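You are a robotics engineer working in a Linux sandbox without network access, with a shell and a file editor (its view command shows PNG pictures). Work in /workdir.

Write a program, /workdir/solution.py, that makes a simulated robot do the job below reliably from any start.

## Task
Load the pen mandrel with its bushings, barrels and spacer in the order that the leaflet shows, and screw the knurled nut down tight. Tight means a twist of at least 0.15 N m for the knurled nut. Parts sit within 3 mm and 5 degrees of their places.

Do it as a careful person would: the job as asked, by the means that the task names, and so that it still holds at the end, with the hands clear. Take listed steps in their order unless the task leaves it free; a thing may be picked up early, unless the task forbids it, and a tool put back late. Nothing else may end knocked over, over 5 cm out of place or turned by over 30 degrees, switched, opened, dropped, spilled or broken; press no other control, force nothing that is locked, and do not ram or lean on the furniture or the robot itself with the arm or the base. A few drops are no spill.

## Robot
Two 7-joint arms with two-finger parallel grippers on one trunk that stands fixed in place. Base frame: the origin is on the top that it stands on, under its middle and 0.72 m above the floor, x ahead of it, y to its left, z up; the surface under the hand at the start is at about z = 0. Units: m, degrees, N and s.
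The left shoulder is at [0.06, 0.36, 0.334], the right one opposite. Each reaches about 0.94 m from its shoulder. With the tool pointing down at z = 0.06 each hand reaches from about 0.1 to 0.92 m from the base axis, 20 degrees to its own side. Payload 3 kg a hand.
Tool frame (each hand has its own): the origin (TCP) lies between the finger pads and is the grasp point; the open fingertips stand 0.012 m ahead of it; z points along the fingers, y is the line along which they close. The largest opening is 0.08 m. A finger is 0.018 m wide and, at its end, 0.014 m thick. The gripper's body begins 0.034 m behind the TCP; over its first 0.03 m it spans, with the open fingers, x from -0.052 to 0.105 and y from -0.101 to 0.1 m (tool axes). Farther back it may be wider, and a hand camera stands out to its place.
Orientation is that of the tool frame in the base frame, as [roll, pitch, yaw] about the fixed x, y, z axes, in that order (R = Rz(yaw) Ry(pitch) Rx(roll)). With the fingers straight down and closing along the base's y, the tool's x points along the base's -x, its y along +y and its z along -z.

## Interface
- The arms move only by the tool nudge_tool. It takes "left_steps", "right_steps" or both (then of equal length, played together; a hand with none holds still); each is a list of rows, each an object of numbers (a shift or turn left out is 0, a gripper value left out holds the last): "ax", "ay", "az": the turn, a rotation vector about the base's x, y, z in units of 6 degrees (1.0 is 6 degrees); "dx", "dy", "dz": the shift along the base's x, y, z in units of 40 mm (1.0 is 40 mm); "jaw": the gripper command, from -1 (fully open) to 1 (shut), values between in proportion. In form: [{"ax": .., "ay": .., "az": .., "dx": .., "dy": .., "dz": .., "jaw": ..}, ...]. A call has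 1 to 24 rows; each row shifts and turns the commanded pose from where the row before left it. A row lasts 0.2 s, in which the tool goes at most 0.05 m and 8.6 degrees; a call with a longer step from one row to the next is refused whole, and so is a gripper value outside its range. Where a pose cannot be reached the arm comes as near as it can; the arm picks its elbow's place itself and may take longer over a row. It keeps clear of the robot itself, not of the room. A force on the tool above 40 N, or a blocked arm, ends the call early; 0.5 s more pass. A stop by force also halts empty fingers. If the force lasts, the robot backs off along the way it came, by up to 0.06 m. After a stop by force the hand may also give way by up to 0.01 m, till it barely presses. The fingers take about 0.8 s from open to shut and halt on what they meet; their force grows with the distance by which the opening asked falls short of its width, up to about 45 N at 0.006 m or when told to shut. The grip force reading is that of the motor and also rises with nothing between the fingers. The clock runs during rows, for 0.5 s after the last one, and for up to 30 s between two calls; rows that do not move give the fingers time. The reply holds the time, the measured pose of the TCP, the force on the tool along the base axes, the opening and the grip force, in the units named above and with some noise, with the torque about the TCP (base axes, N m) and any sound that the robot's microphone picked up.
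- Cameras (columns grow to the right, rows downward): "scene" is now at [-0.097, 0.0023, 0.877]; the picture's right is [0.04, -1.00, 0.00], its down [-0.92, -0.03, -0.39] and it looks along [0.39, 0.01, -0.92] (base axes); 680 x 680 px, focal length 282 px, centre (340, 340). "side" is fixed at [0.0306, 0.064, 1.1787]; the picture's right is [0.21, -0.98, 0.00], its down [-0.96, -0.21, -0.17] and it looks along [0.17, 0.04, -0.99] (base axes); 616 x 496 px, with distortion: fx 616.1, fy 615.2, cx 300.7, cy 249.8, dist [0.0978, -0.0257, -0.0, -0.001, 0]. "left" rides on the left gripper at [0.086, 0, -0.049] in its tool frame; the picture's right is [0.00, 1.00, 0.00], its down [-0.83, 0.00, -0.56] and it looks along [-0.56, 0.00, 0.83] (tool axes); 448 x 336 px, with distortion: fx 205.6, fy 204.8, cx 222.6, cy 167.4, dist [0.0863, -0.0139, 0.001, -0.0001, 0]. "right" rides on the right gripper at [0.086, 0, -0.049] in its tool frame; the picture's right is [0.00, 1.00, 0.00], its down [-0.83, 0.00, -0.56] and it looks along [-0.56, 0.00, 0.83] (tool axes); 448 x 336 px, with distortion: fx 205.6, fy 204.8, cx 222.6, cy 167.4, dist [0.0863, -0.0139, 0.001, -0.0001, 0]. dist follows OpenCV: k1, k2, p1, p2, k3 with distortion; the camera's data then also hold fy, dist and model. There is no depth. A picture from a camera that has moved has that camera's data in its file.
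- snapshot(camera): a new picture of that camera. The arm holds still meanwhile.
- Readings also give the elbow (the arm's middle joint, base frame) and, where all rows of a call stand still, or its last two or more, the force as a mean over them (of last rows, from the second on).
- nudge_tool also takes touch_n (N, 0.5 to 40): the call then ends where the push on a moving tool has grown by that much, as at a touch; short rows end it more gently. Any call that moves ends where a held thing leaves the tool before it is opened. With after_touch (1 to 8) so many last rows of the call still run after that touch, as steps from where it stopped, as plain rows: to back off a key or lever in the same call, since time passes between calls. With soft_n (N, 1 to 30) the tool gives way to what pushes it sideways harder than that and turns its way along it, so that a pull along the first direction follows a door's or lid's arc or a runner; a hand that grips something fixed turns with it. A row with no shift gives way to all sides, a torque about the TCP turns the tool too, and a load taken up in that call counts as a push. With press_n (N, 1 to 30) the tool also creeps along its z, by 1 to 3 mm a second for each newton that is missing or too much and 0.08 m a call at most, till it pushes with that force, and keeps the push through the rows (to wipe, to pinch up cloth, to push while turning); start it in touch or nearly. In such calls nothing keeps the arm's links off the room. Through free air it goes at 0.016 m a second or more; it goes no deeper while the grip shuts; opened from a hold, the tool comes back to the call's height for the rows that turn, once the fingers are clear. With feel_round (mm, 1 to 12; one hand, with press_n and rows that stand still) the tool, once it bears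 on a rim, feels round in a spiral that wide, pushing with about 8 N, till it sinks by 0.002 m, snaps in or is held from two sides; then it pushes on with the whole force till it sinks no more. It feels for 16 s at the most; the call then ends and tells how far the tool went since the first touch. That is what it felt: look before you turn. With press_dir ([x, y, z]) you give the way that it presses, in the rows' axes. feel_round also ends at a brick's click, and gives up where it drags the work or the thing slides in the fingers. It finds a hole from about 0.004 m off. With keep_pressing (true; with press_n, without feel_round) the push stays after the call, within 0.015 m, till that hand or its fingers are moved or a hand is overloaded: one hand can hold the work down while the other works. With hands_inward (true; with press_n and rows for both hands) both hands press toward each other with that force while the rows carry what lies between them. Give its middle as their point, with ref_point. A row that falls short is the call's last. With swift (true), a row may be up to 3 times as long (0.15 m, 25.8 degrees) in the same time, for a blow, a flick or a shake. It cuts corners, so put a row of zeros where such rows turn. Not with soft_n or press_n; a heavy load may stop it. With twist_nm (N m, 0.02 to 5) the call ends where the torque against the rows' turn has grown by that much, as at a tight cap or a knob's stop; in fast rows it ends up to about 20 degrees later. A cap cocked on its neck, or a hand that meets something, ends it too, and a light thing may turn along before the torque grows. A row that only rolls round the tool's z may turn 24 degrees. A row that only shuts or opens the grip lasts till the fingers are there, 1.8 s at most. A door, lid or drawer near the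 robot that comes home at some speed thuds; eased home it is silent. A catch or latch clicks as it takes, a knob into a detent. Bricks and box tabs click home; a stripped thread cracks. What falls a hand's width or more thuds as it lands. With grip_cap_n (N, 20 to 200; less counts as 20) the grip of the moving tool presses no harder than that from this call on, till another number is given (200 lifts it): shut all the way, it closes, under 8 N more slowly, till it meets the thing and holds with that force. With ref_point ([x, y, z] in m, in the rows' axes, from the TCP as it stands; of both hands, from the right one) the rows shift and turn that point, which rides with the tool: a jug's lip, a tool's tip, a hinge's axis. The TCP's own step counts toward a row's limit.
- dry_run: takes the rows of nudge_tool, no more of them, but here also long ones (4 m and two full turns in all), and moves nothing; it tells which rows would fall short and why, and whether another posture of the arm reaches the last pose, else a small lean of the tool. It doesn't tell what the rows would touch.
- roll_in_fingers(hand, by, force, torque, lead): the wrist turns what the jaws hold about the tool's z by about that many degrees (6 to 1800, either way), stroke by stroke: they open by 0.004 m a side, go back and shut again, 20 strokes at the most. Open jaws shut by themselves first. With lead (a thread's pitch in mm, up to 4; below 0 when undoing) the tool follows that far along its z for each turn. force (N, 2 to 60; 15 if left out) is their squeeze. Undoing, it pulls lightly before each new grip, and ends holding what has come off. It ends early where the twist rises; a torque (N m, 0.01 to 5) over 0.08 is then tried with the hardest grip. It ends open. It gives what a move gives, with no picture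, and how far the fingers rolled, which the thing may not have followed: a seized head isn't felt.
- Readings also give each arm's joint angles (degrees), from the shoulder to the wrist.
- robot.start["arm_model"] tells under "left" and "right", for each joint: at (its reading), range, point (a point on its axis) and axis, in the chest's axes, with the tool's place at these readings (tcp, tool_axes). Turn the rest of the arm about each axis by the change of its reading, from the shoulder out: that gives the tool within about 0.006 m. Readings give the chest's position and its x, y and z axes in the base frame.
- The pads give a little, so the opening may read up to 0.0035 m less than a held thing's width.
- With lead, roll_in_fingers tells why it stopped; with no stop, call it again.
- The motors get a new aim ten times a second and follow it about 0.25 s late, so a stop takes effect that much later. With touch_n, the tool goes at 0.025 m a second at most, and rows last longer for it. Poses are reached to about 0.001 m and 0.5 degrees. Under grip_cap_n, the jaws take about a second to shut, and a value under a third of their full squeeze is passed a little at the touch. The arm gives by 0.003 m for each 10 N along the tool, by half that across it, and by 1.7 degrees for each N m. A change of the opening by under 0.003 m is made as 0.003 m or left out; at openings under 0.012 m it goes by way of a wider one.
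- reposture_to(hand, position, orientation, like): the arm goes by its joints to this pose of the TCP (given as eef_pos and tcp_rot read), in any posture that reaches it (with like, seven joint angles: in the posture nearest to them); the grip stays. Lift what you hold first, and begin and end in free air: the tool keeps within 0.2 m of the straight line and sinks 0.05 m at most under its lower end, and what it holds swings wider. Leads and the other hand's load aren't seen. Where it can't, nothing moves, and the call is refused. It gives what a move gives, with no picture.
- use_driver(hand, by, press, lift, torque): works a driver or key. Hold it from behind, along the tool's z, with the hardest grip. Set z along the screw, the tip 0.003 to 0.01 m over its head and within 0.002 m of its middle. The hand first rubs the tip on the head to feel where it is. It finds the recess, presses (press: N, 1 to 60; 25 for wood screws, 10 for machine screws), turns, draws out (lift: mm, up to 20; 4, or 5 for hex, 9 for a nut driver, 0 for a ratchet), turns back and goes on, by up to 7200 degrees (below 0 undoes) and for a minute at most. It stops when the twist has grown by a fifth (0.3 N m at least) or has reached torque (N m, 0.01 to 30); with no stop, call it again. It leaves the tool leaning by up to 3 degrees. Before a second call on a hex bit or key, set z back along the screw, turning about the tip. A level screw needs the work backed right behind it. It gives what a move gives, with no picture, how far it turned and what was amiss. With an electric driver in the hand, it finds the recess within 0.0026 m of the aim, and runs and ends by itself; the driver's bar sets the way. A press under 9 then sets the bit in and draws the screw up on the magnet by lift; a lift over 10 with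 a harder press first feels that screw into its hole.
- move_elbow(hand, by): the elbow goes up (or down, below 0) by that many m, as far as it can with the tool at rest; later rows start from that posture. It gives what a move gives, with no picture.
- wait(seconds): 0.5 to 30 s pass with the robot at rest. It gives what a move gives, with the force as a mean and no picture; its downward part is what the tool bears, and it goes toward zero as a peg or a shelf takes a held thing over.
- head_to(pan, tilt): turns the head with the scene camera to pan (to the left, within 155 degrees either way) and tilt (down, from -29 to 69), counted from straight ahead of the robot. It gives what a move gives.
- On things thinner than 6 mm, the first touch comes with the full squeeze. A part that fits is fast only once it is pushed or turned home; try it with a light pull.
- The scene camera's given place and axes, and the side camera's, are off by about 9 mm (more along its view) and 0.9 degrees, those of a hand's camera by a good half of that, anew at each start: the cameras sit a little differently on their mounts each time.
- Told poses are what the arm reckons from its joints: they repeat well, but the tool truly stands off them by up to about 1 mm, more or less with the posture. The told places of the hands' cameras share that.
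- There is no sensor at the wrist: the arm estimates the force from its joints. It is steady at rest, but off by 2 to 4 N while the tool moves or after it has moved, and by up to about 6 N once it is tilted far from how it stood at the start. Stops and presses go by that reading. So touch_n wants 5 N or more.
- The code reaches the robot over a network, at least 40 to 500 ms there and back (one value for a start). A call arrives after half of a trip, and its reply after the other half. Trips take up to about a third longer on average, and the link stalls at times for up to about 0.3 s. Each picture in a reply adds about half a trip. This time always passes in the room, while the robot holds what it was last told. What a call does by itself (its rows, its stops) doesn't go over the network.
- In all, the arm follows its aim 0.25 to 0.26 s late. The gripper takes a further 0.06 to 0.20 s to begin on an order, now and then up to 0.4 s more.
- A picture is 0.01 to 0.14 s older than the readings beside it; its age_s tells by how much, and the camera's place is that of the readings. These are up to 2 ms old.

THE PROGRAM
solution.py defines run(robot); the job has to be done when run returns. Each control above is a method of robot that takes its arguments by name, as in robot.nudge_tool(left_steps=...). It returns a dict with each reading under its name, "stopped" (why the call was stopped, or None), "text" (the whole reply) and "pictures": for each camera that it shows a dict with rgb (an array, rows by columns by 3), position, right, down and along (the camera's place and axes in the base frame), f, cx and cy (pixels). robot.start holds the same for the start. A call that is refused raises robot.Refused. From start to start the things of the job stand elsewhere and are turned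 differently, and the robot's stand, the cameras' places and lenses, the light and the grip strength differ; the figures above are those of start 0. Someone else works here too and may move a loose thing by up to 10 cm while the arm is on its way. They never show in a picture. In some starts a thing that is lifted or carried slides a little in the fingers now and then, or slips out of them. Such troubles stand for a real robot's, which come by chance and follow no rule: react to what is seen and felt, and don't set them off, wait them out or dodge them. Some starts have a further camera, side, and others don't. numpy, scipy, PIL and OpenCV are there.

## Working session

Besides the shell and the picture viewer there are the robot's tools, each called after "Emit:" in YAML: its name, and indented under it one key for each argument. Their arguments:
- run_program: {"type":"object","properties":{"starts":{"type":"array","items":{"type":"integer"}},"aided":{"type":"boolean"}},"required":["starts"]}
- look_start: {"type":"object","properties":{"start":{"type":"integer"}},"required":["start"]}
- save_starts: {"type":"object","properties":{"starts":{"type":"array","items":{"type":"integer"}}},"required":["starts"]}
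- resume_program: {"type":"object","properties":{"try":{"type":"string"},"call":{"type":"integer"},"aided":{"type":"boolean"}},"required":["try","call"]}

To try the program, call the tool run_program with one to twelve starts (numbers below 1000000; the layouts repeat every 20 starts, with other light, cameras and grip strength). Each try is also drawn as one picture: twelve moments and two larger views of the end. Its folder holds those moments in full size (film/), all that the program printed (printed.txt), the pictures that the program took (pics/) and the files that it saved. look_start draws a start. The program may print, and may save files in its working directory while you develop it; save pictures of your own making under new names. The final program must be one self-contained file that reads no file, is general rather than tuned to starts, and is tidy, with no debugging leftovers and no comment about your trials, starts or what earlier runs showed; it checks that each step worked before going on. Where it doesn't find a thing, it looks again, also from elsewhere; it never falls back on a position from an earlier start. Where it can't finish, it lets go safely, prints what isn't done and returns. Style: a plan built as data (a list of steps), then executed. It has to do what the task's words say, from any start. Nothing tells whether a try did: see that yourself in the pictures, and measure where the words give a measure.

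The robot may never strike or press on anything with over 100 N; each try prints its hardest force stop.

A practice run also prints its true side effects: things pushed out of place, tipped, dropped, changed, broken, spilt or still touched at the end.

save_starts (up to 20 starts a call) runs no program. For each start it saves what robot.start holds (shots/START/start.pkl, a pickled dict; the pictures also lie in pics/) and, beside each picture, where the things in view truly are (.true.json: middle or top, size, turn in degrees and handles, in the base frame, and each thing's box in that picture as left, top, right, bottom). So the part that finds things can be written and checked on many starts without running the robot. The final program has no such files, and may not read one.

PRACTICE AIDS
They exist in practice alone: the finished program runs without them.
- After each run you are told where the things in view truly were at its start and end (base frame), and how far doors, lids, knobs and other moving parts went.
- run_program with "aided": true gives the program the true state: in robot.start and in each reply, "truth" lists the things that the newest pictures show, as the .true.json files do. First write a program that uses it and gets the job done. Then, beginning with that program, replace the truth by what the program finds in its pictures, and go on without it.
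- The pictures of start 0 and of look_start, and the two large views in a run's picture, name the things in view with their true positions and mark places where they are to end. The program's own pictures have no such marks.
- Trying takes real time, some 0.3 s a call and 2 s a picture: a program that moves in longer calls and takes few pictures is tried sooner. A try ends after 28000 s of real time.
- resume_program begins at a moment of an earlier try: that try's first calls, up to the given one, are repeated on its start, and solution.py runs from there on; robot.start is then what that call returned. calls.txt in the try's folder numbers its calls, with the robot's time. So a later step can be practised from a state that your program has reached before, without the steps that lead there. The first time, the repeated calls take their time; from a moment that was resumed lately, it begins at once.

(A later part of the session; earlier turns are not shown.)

```bash
cd /workdir; sed -n 341,680p src/50_job.py; cat src/00_head.py
```

```text
            merits = merits - 30 * (np.abs(wrap(poses[:, 3] - reach.pose[3])) < 35)
        if not choices and abs(tilt) > 15:
            return self.choose_spot(tilt - 8 * np.sign(tilt))
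        if not choices:
            raise Trouble(f"there is no free spot for the {hold.kind.name}")
        return max(choices, key=lambda choice: choice[0])[1:]

    def put_down(self, tilt):
        """Put what the hand holds on a free spot, with the tool at this tilt."""
        hold, arm = self.held, self.held.arm
        spot, reach = self.choose_spot(tilt)
        self.go(arm, reach)
        arm.move(reach.above(reach.pose, 0.08))
        arm.move(reach.above(reach.pose, 0.035), touch_n=12)
        hold.check()
        pose = hold.resting(spot, *reach.pose[3:])
        arm.try_move(pose, pace=0.005, touch_n=8)
        self.let_go()
        self.parts.append(hold.let_fall(pose))
        arm.move(reach.above(pose, 0.06), pace=0.02)
        views = [self.look(arm)]
        arm.move(reach.hover)
        self.update(views + [self.look(arm)])

    def let_go(self):
        self.held.arm.set_opening(self.held.span + FINGER_ROOM)
        self.held.arm.pace, self.held = EMPTY_PACE, None

    def make_room(self):
        """Move parts away from the rod that would be hard to take once it is loaded."""
        for kind in KINDS:
            stack = ORDER[:len(ORDER) - 1 - ORDER[::-1].index(kind)]
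            near = [part for part in self.parts
                    if part.kind is kind and np.linalg.norm((part.centre - self.rod)[:2]) < 0.11]
            for part in near[:1] if len(near) < 2 else near[1:]:
                later = self.best_take(part, False, stack)
                if later is None or later.reach.merit < -16:
                    now = self.best_take(part, False)
                    if now and (later is None or now.reach.merit > later.reach.merit + 4):
                        self.pick(now)
                        self.put_down(now.tilt)

    def next_take(self, kind):
        """How to take a part of this kind; else how to move one that is in its way; else how to squeeze in."""
        parts = [part for part in self.parts if part.kind is kind]
        neighbours = [other for other in self.parts if other not in parts
                      and any(np.linalg.norm(other.centre - part.centre) < 0.13 for part in parts)]
        for choices, least in ((parts, LEAST_CLEARANCE), (neighbours, LEAST_CLEARANCE), (parts, -0.001)):
            takes = [self.best_take(part, part in parts, least=least) for part in choices]
            if any(takes):
                return max(filter(None, takes), key=lambda take: take.reach.merit)
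        self.inspect(parts[0])
        raise Trouble(f"neither hand reaches the {kind.name}")

    def fetch(self, kind):
        """Bring a part of this kind over the rod, upright in the loading hand."""
        for _ in range(5):
            self.seek(lambda: any(part.kind is kind for part in self.parts))
            take = self.next_take(kind)
            self.pick(take)
            if take.for_rod and self.carry_to_rod(take.tilt):
                return
            self.put_down(take.tilt)
        raise Trouble(f"the {kind.name} could not be brought within reach")

    # -- at the rod ------------------------------------------------------------------------

    def reach_for_rod(self, yaw_step, tilt=0, centre=(0, 0, 0)):
        """A reach that brings this point of the loading tool on to the rod, if there is one."""
        arm, yaws = self.loader, self.foot[2] + BARREL_DRAG + np.arange(-360, 361, yaw_step)
        poses = np.array([[*self.rod[:2], LOWEST_AT_ROD, yaw, tilt] for yaw in yaws])
        poses[:, :2] -= (tool_axes(poses) @ centre)[:, :2]
        return self.plan(arm, poses, -0.03 * np.abs(yaws - arm.facing(self.rod)), 0.04, self.room(arm))

    def carry_to_rod(self, tilt):
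        """Carry the held part over the rod, a barrel square with the foot; tells whether there was a way."""
        self.held.check()
        reach = self.reach_for_rod(90 if self.held.kind.square else 15, tilt, self.held.centre)
        if reach:
            self.at_rod = True
            self.go(self.loader, reach)
            self.held.check()
        return bool(reach)

    def aim_at_rod(self, target):
        """Bring the held part's lower end just over the rod's top; coming from above takes up the joints' play."""
        for _ in range(4):
            miss = (target - self.held.tip) * [1, 1, 0]
            drop = self.held.tip[2] - (ROD_TOP + 0.004)
            if np.linalg.norm(miss) < 0.0003 and abs(drop) < 0.0015:
                break
            lift = max(0.010 - drop, 0.0)
            stopped = self.loader.shift([lift * UP] + [miss / 2] * 2 + [-(lift + drop) / 4 * UP] * 4, touch_n=12)
            if stopped:
                raise Trouble(f"the {self.held.kind.name} did not get over the rod: {stopped}")

    def thread_on(self):
        """Feel the held part on to the rod."""
        for offset in PECKS:
            self.aim_at_rod(self.rod + turn(UP, self.loader.pose[3])[:, :2] @ offset)
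            self.loader.sink(0.018, pace=0.002, touch_n=10)
            if self.held.tip[2] < ROD_TOP - 0.011:
                return
            self.held.check()
        raise Trouble(f"the {self.held.kind.name} does not go on to the rod")

    def is_on_rod(self, kind, height):
        """Look from the side, and in doubt from other sides, whether a part sits on the rod at this height."""
        arm, contrasts = self.loader, []
        yaws = arm.facing(self.rod) + np.arange(-195, 196, 15)
        level = max(height + kind.height / 2 + 0.05, 0.11)
        poses = np.array([[*(self.rod - 0.08 * heading(yaw))[:2], level, yaw, 0] for yaw in yaws])
        merits = -0.03 * np.abs(yaws - yaws.mean())
        for _ in range(3):
            reach = self.plan(arm, poses, merits, 0.08, self.obstacles(arm, loaded=self.loaded + [kind]))
            if reach is None:
                raise Trouble("there is no room to look at the rod")
            merits = merits - 20 * (np.abs(wrap(yaws - reach.pose[3])) < 40)
            self.go(arm, reach)
            arm.set_opening(0.08)
            arm.move(reach.pose)
            contrasts.append(outline_on_rod(self.look(arm), kind, self.rod + height * UP))
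            arm.move(reach.hover)
            if abs(np.mean(contrasts) - OUTLINE_CONTRAST) > 0.05:
                break
        return np.mean(contrasts) > OUTLINE_CONTRAST

    def load(self, kind):
        """Put a part on the rod, unless it has slid on to it already, and see that it has gone down to its seat."""
        arm = self.loader
        if not (self.at_rod and self.is_on_rod(kind, self.seat)):
            self.at_rod = False
            self.fetch(kind)
            self.thread_on()
            arm.sink(min(self.held.tip[2] - self.seat - 0.001, arm.position[2] - LOWEST_AT_ROD), pace=0.005, touch_n=12)
            self.let_go()
            arm.sink(arm.position[2] - TRAVEL_HEIGHT, pace=0.03)
            if not self.is_on_rod(kind, self.seat):
                raise Trouble(f"the {kind.name} is not in its seat")
        self.loaded.append(kind)
        self.at_rod = False

    def square_up(self, kind):
        """Pinch the barrel that was loaded last from the side, so that it stands square with the foot."""
        yaws, tilts = combinations(self.foot[2] + BARREL_DRAG + np.arange(-360, 361, 90), np.arange(50, 91, 5))
        poses = np.c_[np.tile(self.rod + (self.seat - 0.010) * UP, (len(yaws), 1)), yaws, tilts]
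        reaches = {arm: self.plan(arm, poses, -0.1 * tilts - 3 * (arm is not self.loader), PINCH_OPENING,
                                  grown(self.obstacles(arm), 0.008)) for arm in self.arms}
        arm = max(filter(reaches.get, self.arms), key=lambda arm: reaches[arm].merit, default=None)
        if arm is None:
            raise Trouble("there is no room beside the rod")
        reach = reaches[arm]
        self.go(arm, reach)
        arm.set_opening(PINCH_OPENING)
        self.check_way(arm, [reach.pose], self.obstacles(arm))
        arm.move(reach.pose, pace=0.01, touch_n=15)
        arm.set_opening(0)
        width = arm.opening
        arm.set_opening(PINCH_OPENING)
        arm.move(reach.hover, pace=0.02)
        if abs(width - kind.width) > 0.002:
            raise Trouble(f"the {kind.name} did not lie flat between the fingers")

    # -- the nut ---------------------------------------------------------------------------

    def wind_back(self, height):
        """Turn the loading hand back over the rod, till a stroke lies in the middle of its wrist's range."""
        arm = self.loader
        sense = np.sign(arm.chain.forward(arm.joints)[3][6, 2])
        yaw = arm.pose[3] + sense * (arm.chain.limits[6].mean() - arm.joints[6]) - STROKE[-1] / 2
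        pose = np.r_[self.rod[:2], height, yaw, 0]
        self.check_way(arm, [pose], self.room(arm))
        arm.move(pose)

    def stroke(self):
        """Turn the gripped nut clockwise down the rod; gives the twist that was felt against it at each stop."""
        arm, twists = self.loader, []
        offset, yaw = arm.aim[0] - self.rod, arm.pose[3]
        self.check_way(arm, [arm.pose + [0, 0, 0, STROKE[-1], 0]], self.room(arm))
        for angle in STROKE:
            arm.move(np.r_[self.rod + turn(UP, angle) @ offset + PITCH * angle / 360 * UP, yaw + angle, 0])
            twists.append(arm.twist)
        self.thread_left += PITCH * STROKE[-1] / 360
        return twists

    def start_nut(self):
        """Press the nut lightly on the rod, turn it, and try with a light pull whether the thread has caught."""
        arm, self.thread_left = self.loader, ROD_TOP - self.seat
        if self.at_rod and self.is_on_rod(NUT, NUT_START):
            return
        self.at_rod = False
        self.fetch(NUT)
        self.wind_back(TRAVEL_HEIGHT)
        self.held.check()
        self.aim_at_rod(self.rod)
        arm.sink(0.018, pace=0.002, touch_n=8)
        arm.sink(0.001)
        self.stroke()
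        height = arm.position[2]
        arm.sink(-0.004)
        if self.held.lost or arm.position[2] > height + 0.0015:
            raise Trouble("the nut has not caught the thread")
        arm.sink(0.003)
        self.let_go()
        arm.sink(arm.position[2] - TRAVEL_HEIGHT, pace=0.03)

    def tighten(self):
        """Run the nut down stroke by stroke under the hardest grip, till it is tight, and see that it is home.

        A single reading of the twist is rough, so each stop is averaged over the last four strokes."""
        arm, twists, idle, felt = self.loader, [], [], 0.0
        reach = self.reach_for_rod(15)
        if reach is None:
            raise Trouble("there is no way to the nut")
        self.go(arm, reach)
        arm.set_opening(NUT.width + FINGER_ROOM)
        self.wind_back(TRAVEL_HEIGHT)
        while self.thread_left > 0 or len(twists) < 4 or felt < TIGHT:
            if len(twists) == 18:
                raise Trouble("the nut does not get tight")
            self.wind_back(NUT_GRIP)
            idle.append(arm.twist)
            arm.set_opening(0)
            if abs(arm.opening - NUT.width + 0.001) > 0.002:
                raise Trouble("what the fingers shut on is not the nut")
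            twists.append(self.stroke())
            arm.set_opening(NUT.width + FINGER_ROOM)
            idle.append(arm.twist)
            felt = np.mean(twists[-4:], axis=0).max() - np.mean(idle)
        height = nut_height(arm.look().study([], arm.bench), self.rod)
        arm.sink(arm.position[2] - TRAVEL_HEIGHT, pace=0.03)
        if height is None or not -0.005 < height - self.seat < 0.002:
            raise Trouble("the nut is not down on the spacer")
        print(f"The nut is down on the spacer and withstands a twist of {felt:.2f} N m.")
        self.loaded.append(NUT)
        self.at_rod = False

    # -- troubles and the end --------------------------------------------------------------

    def recover(self):
        """Get the hands up and empty after a trouble, and look what has become of things."""
        arm = self.aimed[0] if self.aimed else None
        if arm is None:
            return
        self.link.call("wait", seconds=2)
        if self.held and self.held.lost:
            self.let_go()
        elif not self.held:
            self.failed.append(self.aimed)
            if arm.reading("finger_force") > 5:
                arm.set_opening(min(arm.opening + 0.014, 0.08))
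        self.rise(arm)
        if self.held:
            self.put_down(arm.pose[4])
        elif arm.bench is not None:
            self.update([self.look(arm)])

    def give_up(self):
        """Let go after a step has failed for good: put down what is held, at worst right below the hand."""
        self.troubled = False
        with suppress(Exception):
            self.recover()
        with suppress(Exception):
            if self.held:
                arm = self.held.arm
                arm.sink(arm.position[2] - FINGERTIP, touch_n=8)
                self.let_go()
                arm.sink(arm.position[2] - TRAVEL_HEIGHT)

    def clear_away(self):
        for arm in self.arms:
            self.park(arm)


@dataclass(frozen=True)
class Step:
    title: str
    action: object
    arguments: tuple = ()
    attempts: int = 4
    vital: bool = True      # whether the later steps depend on it
    always: bool = False    # whether it is taken even after a vital step has failed


def steps_to_load(kind):
    yield Step(f"load the {kind.name}", Job.load, (kind,), attempts=30)
    if kind.square:
        yield Step(f"square the {kind.name}", Job.square_up, (kind,), attempts=3, vital=False)


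PLAN = [
    Step("park the arms", Job.park_both),
    Step("find the mandrel and the leaflet", Job.find_mandrel),
    Step("calibrate the hands' cameras", Job.calibrate),
    Step("find the parts", Job.find_all),
    Step("make room round the rod", Job.make_room, attempts=30),
    *[step for kind in ORDER[:-1] for step in steps_to_load(kind)],
    Step("start the nut on the thread", Job.start_nut, attempts=30),
    Step("screw the nut down tight", Job.tighten, attempts=3),
    Step("take the hands clear", Job.clear_away, always=True),
]


def carry_out(job, step):
    """Try a step till it has worked, or three searches have been in vain; tells whether it did."""
    searches = 0
    for _ in range(step.attempts):
        try:
            if job.troubled:
                job.recover()
            step.action(job, *step.arguments)
            job.troubled = False
            return True
        except Exception as trouble:
            job.troubled = True
            print(f"Could not {step.title}: {trouble}.")
            searches += isinstance(trouble, Lost)
            if searches == 3:
                break
    return False


def run(robot):
    job, undone = Job(robot), []
    for step in PLAN:
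        if any(missed.vital for missed in undone) and not step.always:
            undone.append(step)
        elif not carry_out(job, step):
            undone.append(step)
            job.give_up()
    if undone:
        print("Not done:", "; ".join(step.title for step in undone) + ".")
    else:
        print("The mandrel is loaded and the nut is tight.")
"""Load the pen mandrel in the leaflet's order and screw the knurled nut down tight.

The head's camera finds the mandrel; each hand's camera is then calibrated on the mandrel's foot and finds the
loose parts by fitting their shapes to its pictures. One hand, the loader, threads the parts on the rod and
turns the nut; the other fetches what the loader can't reach. PLAN, at the end, lists the steps. Each step
checks its result and is tried again, after a fresh look, if a part has been moved or has slipped.

Lengths are in metres and angles in degrees. A pose is [x, y, z, yaw, tilt]: the place of the TCP, the heading
in which the hand's camera looks, and the lean of the tool about the line along which the fingers close
(0 is straight down; above 0 the camera's side rises).
"""

from collections import Counter
from contextlib import suppress
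from dataclasses import dataclass, replace
from functools import cache

import cv2
import numpy as np
from scipy.ndimage import gaussian_filter1d, maximum_filter, uniform_filter1d
from scipy.optimize import least_squares, linear_sum_assignment
from scipy.spatial.transform import Rotation


# ------------------------------------------------------------------------------------------
# The things of the job
# ------------------------------------------------------------------------------------------

@dataclass(frozen=True)
class Kind:
    name: str
    width: float
    height: float
    square: bool
    colour: tuple               # how much lighter, redder and yellower than the bench it looks
    colour_spread: tuple
    hub: float = 0.0            # the height of a narrow hub at its lower end

    def underside(self, bore):
        """How far the part reaches below its centre when its bore points this way."""
        return (self.height * abs(bore[2]) + self.width * np.hypot(*bore[:2])) / 2


STEEL = Kind("steel bushing", 0.013, 0.014, False, (0.15, 0.12, -0.08), (0.55, 0.07, 0.13))
WALNUT = Kind("long walnut barrel", 0.021, 0.053, True, (-0.25, 0.38, 0.05), (0.35, 0.08, 0.12))
BRASS = Kind("brass bushing", 0.016, 0.012, False, (0.1, 0.30, 0.48), (0.6, 0.10, 0.26))
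MAPLE = Kind("short maple barrel", 0.021, 0.041, True, (0.5, 0.24, 0.05), (0.35, 0.07, 0.12))
SPACER = Kind("spacer", 0.017, 0.012, False, (-0.5, 0.13, -0.11), (0.45, 0.07, 0.11))
NUT = Kind("knurled nut", 0.024, 0.014, False, (0.15, 0.32, 0.55), (0.6, 0.10, 0.30), 0.004)
KINDS = (STEEL, WALNUT, BRASS, MAPLE, SPACER, NUT)
BORE, HUB_WIDTH = 0.007, 0.014

FOOT = np.array([0.078, 0.112, 0.020])      # the mandrel's wooden foot
COLLAR_TOP = 0.034
ROD_TOP = 0.188
PITCH = 0.001
LEAFLET_WIDTH, LEAFLET_LENGTH, LEAFLET_LEAN = 0.42, 0.297, 27.0

UP = np.array([0.0, 0.0, 1.0])
FINGERTIP = 0.012                           # how far the fingertips stand ahead of the TCP
FINGER_ROOM = 0.013                         # how much wider than a part the fingers open
TRAVEL_HEIGHT = 0.255                       # the longest part clears the rod at this height
```

```bash
cd /workdir; cat dev/probe6.py; cat dev/log.py; cat dev/sum.py
```

```text
# ---- grip experiment
import pickle, re, time
def _things(r):
    t=r.get('truth') or []
    return t['things'] if isinstance(t,dict) else t
def styles(arm,style,width):
    def jaw(o,**k): return arm.link.call('nudge_tool',**{arm.side+'_steps':[{'jaw':float(1-o/0.04)}]},**k)
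    if style=='shut': return [jaw(0)]
    if style=='staged': return [jaw(width+0.002),jaw(width-0.002),jaw(0)]
    if style=='fine': return [jaw(width+0.0036),jaw(width+0.0004),jaw(width-0.0028),jaw(0)]
    if style=='near': return [jaw(width+0.0004),jaw(0)]
    if style=='cap': return [jaw(0,grip_cap_n=20),jaw(0,grip_cap_n=200)]
    if style=='fine6': return [jaw(width+0.0004+0.0032*k) for k in (3,2,1,0,-1)]+[jaw(0)]
    if style=='rows6':
        rows=[{'jaw':float(1-o/0.04)} for o in [width+0.0004+0.0032*k for k in (3,2,1,0,-1)]+[0]]
        return [arm.link.call('nudge_tool',**{arm.side+'_steps':rows})]
    if style=='ramp':
        rows=[{'jaw':float(1-o/0.04),'dz':0.0} for o in np.arange(width+0.008,width-0.0075,-0.003)]
        return [arm.link.call('nudge_tool',**{arm.side+'_steps':rows}),jaw(0)]
CONFIG=dict(styles=('fine','fine6','rows6'),depths=(0.008,0.008,0.013),tilts=(0,20,50,-30),n=50)
def run(robot):
    job=Job(robot); out=open('log.txt','w'); R=[]
    rng=np.random.default_rng(int(abs(robot.start['left_eef_pos'][0])*1e6+abs(robot.start['pictures']['scene']['position'][0])*1e6))
    for step in PLAN[:4]: carry_out(job,step)
    try:
        for tilt in rng.permutation(CONFIG['tilts']):
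            kind=(WALNUT,MAPLE)[rng.integers(2)]
            for attempt in range(6):
                try:
                    if job.troubled: job.recover()
                    job.troubled=False
                    job.seek(lambda: any(p.kind is kind for p in job.parts))
                    part=[p for p in job.parts if p.kind is kind][0]
                    reach=None
                    if part.lean==0:
                        poses=np.array([[*part.centre[:2],kind.height-0.014,part.yaw+y,tilt] for y in range(-360,361,90)])
                        rs=[(job.plan(a,poses,0,0.045,grown(job.obstacles(a,part),0.012)),a) for a in job.arms]
                        rs=[r for r in rs if r[0]]
                        if rs: reach,arm=max(rs,key=lambda r:r[0].merit)
                    if reach and reach.merit>-26: break
                    reach=None
                    t=job.next_take(kind); job.pick(t); job.put_down(t.tilt)
                except Trouble as e: print('trouble',e,file=out); job.troubled=True
            if not reach: continue
            job.go(arm,reach); arm.set_opening(0.04); arm.move(reach.above(reach.pose,0.06))
            def truth():
                r=job.link.call('snapshot',camera=arm.side)
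                t=[x for x in _things(r) if kind.name in x['name']]
                return t[0] if t else None
            t=truth(); yaw=reach.pose[3]
            for i in range(CONFIG['n']):
                if t is None or t['tilt']>5 or np.linalg.norm(np.array(t['centre'][:2])-reach.pose[:2])>0.025: break
                style=rng.choice(CONFIG['styles']); depth=rng.choice(CONFIG['depths'])
                yaw=reach.pose[3]+wrap(t['yaw']-reach.pose[3],90)
                big=int(rng.choice([0,0,12,22])); skew=(np.sign(reach.pose[3]-yaw+1e-6)*big if big else np.clip(reach.pose[3]-yaw,-2,2)*0.5)+rng.normal()*1.5
                back=np.clip((reach.pose[:2]-t['centre'][:2])@heading(yaw+90)[:2],-.0005,.0005)
                off=rng.normal(size=3)*[.0007,.001,.0005]+[0,back,0]
                pose=np.r_[np.r_[t['centre'][:2],kind.height-depth]+turn(UP,yaw)@off,yaw+skew,tilt]
                if arm.try_move(pose,pace=0.01,touch_n=12): print('stopped',file=out); break
                p0=arm.position; c0=job.link.readings['clock']; rs=styles(arm,style,kind.width); p1=arm.position
                stop=[r['stopped'] for r in rs if r['stopped']]
                force=max([float(x) for s in stop for x in re.findall(r'limit at (\d+)',s)]+[0])
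                t2=truth(); w=arm.opening; F=arm.reading('contact_force')
                arm.aim=(arm.position,arm.axes) if stop else arm.aim
                arm.set_opening(0.04)
                if t2 is None: break
                sh=(np.array(t2['centre'])-t['centre'])@turn(UP,yaw)*1e3
                rec=dict(big=big,took=rs[-1]['clock']-c0,zs=[float(round((r[arm.side+'_eef_pos'][2]-p0[2])*1e3,1)) for r in rs],stage=[i for i,r in enumerate(rs) if r['stopped']],kind=kind.name,tilt=int(tilt),style=str(style),depth=float(depth),skew=skew,off=off,force=force,shift=sh,lean=t2['tilt'],rise=(p1-p0)*1e3,w=w,F=F,ff=[r[arm.side+'_finger_force'] for r in rs],ws=[r[arm.side+'_gripper_width'] for r in rs])
                R.append(rec); print(rec,file=out,flush=True)
                t=t2 if np.abs(sh).max()<2.5 and t2['tilt']<2 else truth()
            arm.aim=arm.position,arm.axes
            arm.move(reach.above(arm.pose,0.08)); v=[job.look(arm)]; job.rise(arm); job.update(v+[job.look(arm)])
    finally:
        pickle.dump(R,open('grips.pkl','wb')); print(len(R),'grips; stops',[r['force'] for r in R if r['force']])


# ---- development wrapper -------------------------------------------------------------------
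import time, pickle, sys, os
np.set_printoptions(precision=4,suppress=True,linewidth=200)
DEV=dict(views=[],n=0,t0=time.time(),out=None)
import builtins
def print(*a):
    builtins.print(*a,file=DEV['out'],flush=True)
def _things(r):
    t=r.get('truth') or []
    return t['things'] if isinstance(t,dict) else t
def _short(r):
    return ' | '.join(l for l in r['text'].split('\n') if not l.startswith(('left','right','chest','head','clock','truth')))[:500]
_call=Link.call
def call(self,control,**a):
    r=_call(self,control,**a); h=a.get('hand') or ('left' if 'left_steps' in a else 'right'); DEV['n']+=1; DEV['last']=r
    if control not in('snapshot','dry_run'):
        f=sys._getframe(1); who=[]
        while f and len(who)<9: who.append(f.f_code.co_name); f=f.f_back
        who=[w for w in who if w in Job.__dict__][:1]
        print('  %3d'%DEV['n'],control[:4],h[0],*who,*['%s=%s'%(k,v) for k,v in a.items() if k in('touch_n','press_n','twist_nm','by')],np.round(np.array(r[h+'_eef_pos'])*1e3,1).tolist(),r[h+'_tcp_rot'],'F',r[h+'_contact_force'],'Tz',r[h+'_torque'][2],'w',r[h+'_gripper_width'],'t',r['clock'],_short(r))
    return r
Link.call=call
_look=Arm.look
def look(self):
    v=_look(self); v.truth=_things(DEV['last']); f=sys._getframe(1); job=DEV['job']
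    pic=DEV['last']['pictures'][self.side]
    DEV['views'].append(dict(n=DEV['n'],who=f.f_code.co_name,side=self.side,pic={k:x for k,x in pic.items() if k!='rgb'},png=cv2.imencode('.png',pic['rgb'])[1],tcp=v.tcp,opening=v.opening,camera_place=self.camera_place,camera_axes=self.camera_axes,mount=self.mount.copy(),truth=v.truth,
        held=job.held and job.held.kind.name,loaded=[k.name for k in job.loaded],joints={a.side:a.joints for a in job.arms},foot=job.foot,leaflet=job.leaflet))
    if job.held and v.truth:
        t=[x for x in v.truth if job.held.kind.name in x['name'] and np.linalg.norm(np.array(x['centre'])-v.tcp)<.05]
        if t: print('      HELD',t[0]['centre'],t[0]['yaw'],t[0]['tilt'],'off model mm',np.round((np.array(t[0]['centre'])-v.tcp)@v.tool*1e3-job.held.centre*1e3,1))
    return v
Arm.look=look
_init=Job.__init__
def init(self,robot): _init(self,robot); DEV['job']=self
Job.__init__=init
_plan=Job.plan
def plan(self,arm,poses,*a,**k):
    t=time.time(); r=_plan(self,arm,poses,*a,**k)
    print('      plan',arm.side,sys._getframe(1).f_code.co_name,len(poses),r and (r.pose.round(3).tolist(),'gap %.0f merit %.0f'%(r.clearance*1e3,r.merit)),'%.1fs'%(time.time()-t)); return r
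Job.plan=plan
_carry=carry_out
import traceback
def _traced(f):
    def g(*a):
        try: return f(*a)
        except Trouble: raise
        except Exception: print('BUG',traceback.format_exc()); raise
    return g
Job.recover=_traced(Job.recover)
def carry_out(job,step):
    print('STEP',step.title); return _carry(job,replace(step,action=_traced(step.action)))
_update=Job.update
def update(self,views):
    _update(self,views); t=getattr(views[-1],'truth',None) if views else None; bad=[]
    for p in self.parts:
        c=[np.linalg.norm(np.array(x['centre'])-p.centre) for x in t or [] if p.kind.name in x['name']]
        if not c or min(c)>.003 or p.lean: bad.append('%s %s lean %d s %.2f%s'%(p.kind.name.split()[-2:][0],(p.centre*1e3).round().astype(int).tolist(),p.lean,p.score,' OFF %.0f'%(min(c)*1e3) if c and min(c)>.003 else '' if c else ' ?'))
    bad=[b for b in bad if not b.endswith('?') or 'lean 0' not in b]
    if bad or self.missing(): print('      PARTS',bad,'missing',[k.name for k in self.missing()])
Job.update=update
_cw=Job.check_way
def check_way(self,arm,way,obs,least=0):
    g=arm.gaps_along(way,obs)
    if g.min()<least: print('   WAY',np.array(way),(g*1e3).round(),[(p.kind.name,p.centre) for p in self.parts])
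    return _cw(self,arm,way,obs,least)
Job.check_way=check_way
_stroke=Job.stroke
def stroke(self):
    t=_stroke(self); print('   twists',np.array(t),self.loader.reading('finger_force'),self.loader.joints); return t
Job.stroke=stroke
_outline=outline_on_rod
def outline_on_rod(*a):
    r=_outline(*a); print('   outline %.2f'%r); return r
_nh=nut_height
def nut_height(*a):
    r=_nh(*a); print('   nut height',r); return r
_chk=Hold.check
def check(self):
    c=self.centre.copy(); _chk(self)
    if np.abs(c-self.centre).max()>1e-4: print('   SLID',(self.centre-c)*1e3)
Hold.check=check
_trv=Arm.travel
def travel(self,hover,posture):
    _trv(self,hover,posture)
    if np.abs(self.joints-posture).max()>6: print('   POSTURE',posture.round(),self.joints.round())
Arm.travel=travel
_run=run
def run(robot):
    DEV.update(views=[],n=0,t0=time.time(),out=open('log.txt','w'))
    try: _run(robot)
    finally:
        pickle.dump(dict(views=DEV['views'],start={k:v for k,v in robot.start.items() if k not in('pictures',)}),open('views.pkl','wb')); print('real s',int(time.time()-DEV['t0']))
        builtins.print(open('log.txt').read().split('\n')[-3][:200])
import sys,re
"""sum.py run [from to] : compact listing"""
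name=sys.argv[1]; lo,hi=(int(sys.argv[2]),int(sys.argv[3])) if len(sys.argv)>3 else (0,10**9); full=len(sys.argv)>4
n=0
import os
for l in open([f for f in (f'/workdir/runs/{name}/log.txt',f'/workdir/runs/{name}/printed.txt') if os.path.exists(f)][0]):
    l=l.rstrip(); m=re.match(r' +(\d+) (\w+) (\w) (\w+)',l)
    if m: n=int(m.group(1))
    if not lo<=n<=hi or not l.strip(' \t.'): continue
    if not full and (l.startswith('STEP') or 'outline' in l and float(l.split()[1])>.2 or 'held thing left' in l and not m): continue
    l=re.sub(r' F \[[^]]*\] Tz \S+','',l) if not os.environ.get('F') else l
    l=l.replace('the force on the tool changed by as much as was asked','TOUCH').replace('the held thing left the tool','SLIP').replace('did not get where it was sent','...'); l=re.sub(r'stopped in row (\d+) \(\w+ hand\):',r'row \1',l)
    l=re.sub(r' ?\|? ?stops so far: \d+(, the hardest at \d+ N)?','',l).replace('; the commanded pose is now the measured one','')
    if m:
        tail=re.sub(r'.* t [\d.]+','',l).strip()
        if full or (tail and tail!='heard: thud' and not ('TOUCH' in tail and re.search('load|start_nut|put_down',l))): print(l[:200])
    elif 'HELD' in l:
        if full or max(abs(float(x)) for x in re.findall(r'-?[\d.]+',l.split('mm')[1]))>1.5: print(n,l.strip())
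    elif 'PARTS' in l:
        if full or 'OFF' in l: print(n,l.strip()[:200])
    elif 'twists' in l and not full: pass
    elif l.strip().startswith('plan'):
        if (full and 'free_spots' not in l) or not re.search('calibrate|scan|withdraw|free_spots|is_on_rod|best_take|reach_for|choose_spot',l): print(n,l.strip()[5:].replace("'",''))
    elif not l.startswith("CHECKP"): print(n,l[:200])
```

```bash
cd /workdir; grep -n -i "fell short\|Could not" runs/053_start217/log.txt runs/053_start217/printed.txt | cut -c1-200 | head -30; ls runs/053_start217
```

```text
runs/053_start217/log.txt:311:Could not start the nut on the thread: the right hand did not get where it was sent: it fell short.
runs/053_start217/log.txt:320:Could not start the nut on the thread: the right hand did not get where it was sent: it fell short.
runs/053_start217/log.txt:328:Could not start the nut on the thread: the right hand did not get where it was sent: it fell short.
runs/053_start217/log.txt:337:Could not start the nut on the thread: the right hand did not get where it was sent: it fell short.
runs/053_start217/log.txt:346:Could not start the nut on the thread: the right hand did not get where it was sent: it fell short.
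runs/053_start217/log.txt:355:Could not start the nut on the thread: the right hand did not get where it was sent: it fell short.
runs/053_start217/log.txt:364:Could not start the nut on the thread: the right hand did not get where it was sent: it fell short.
calls.txt
film
film.png
log.txt
pics
printed.txt
solution.py
views.pkl
```

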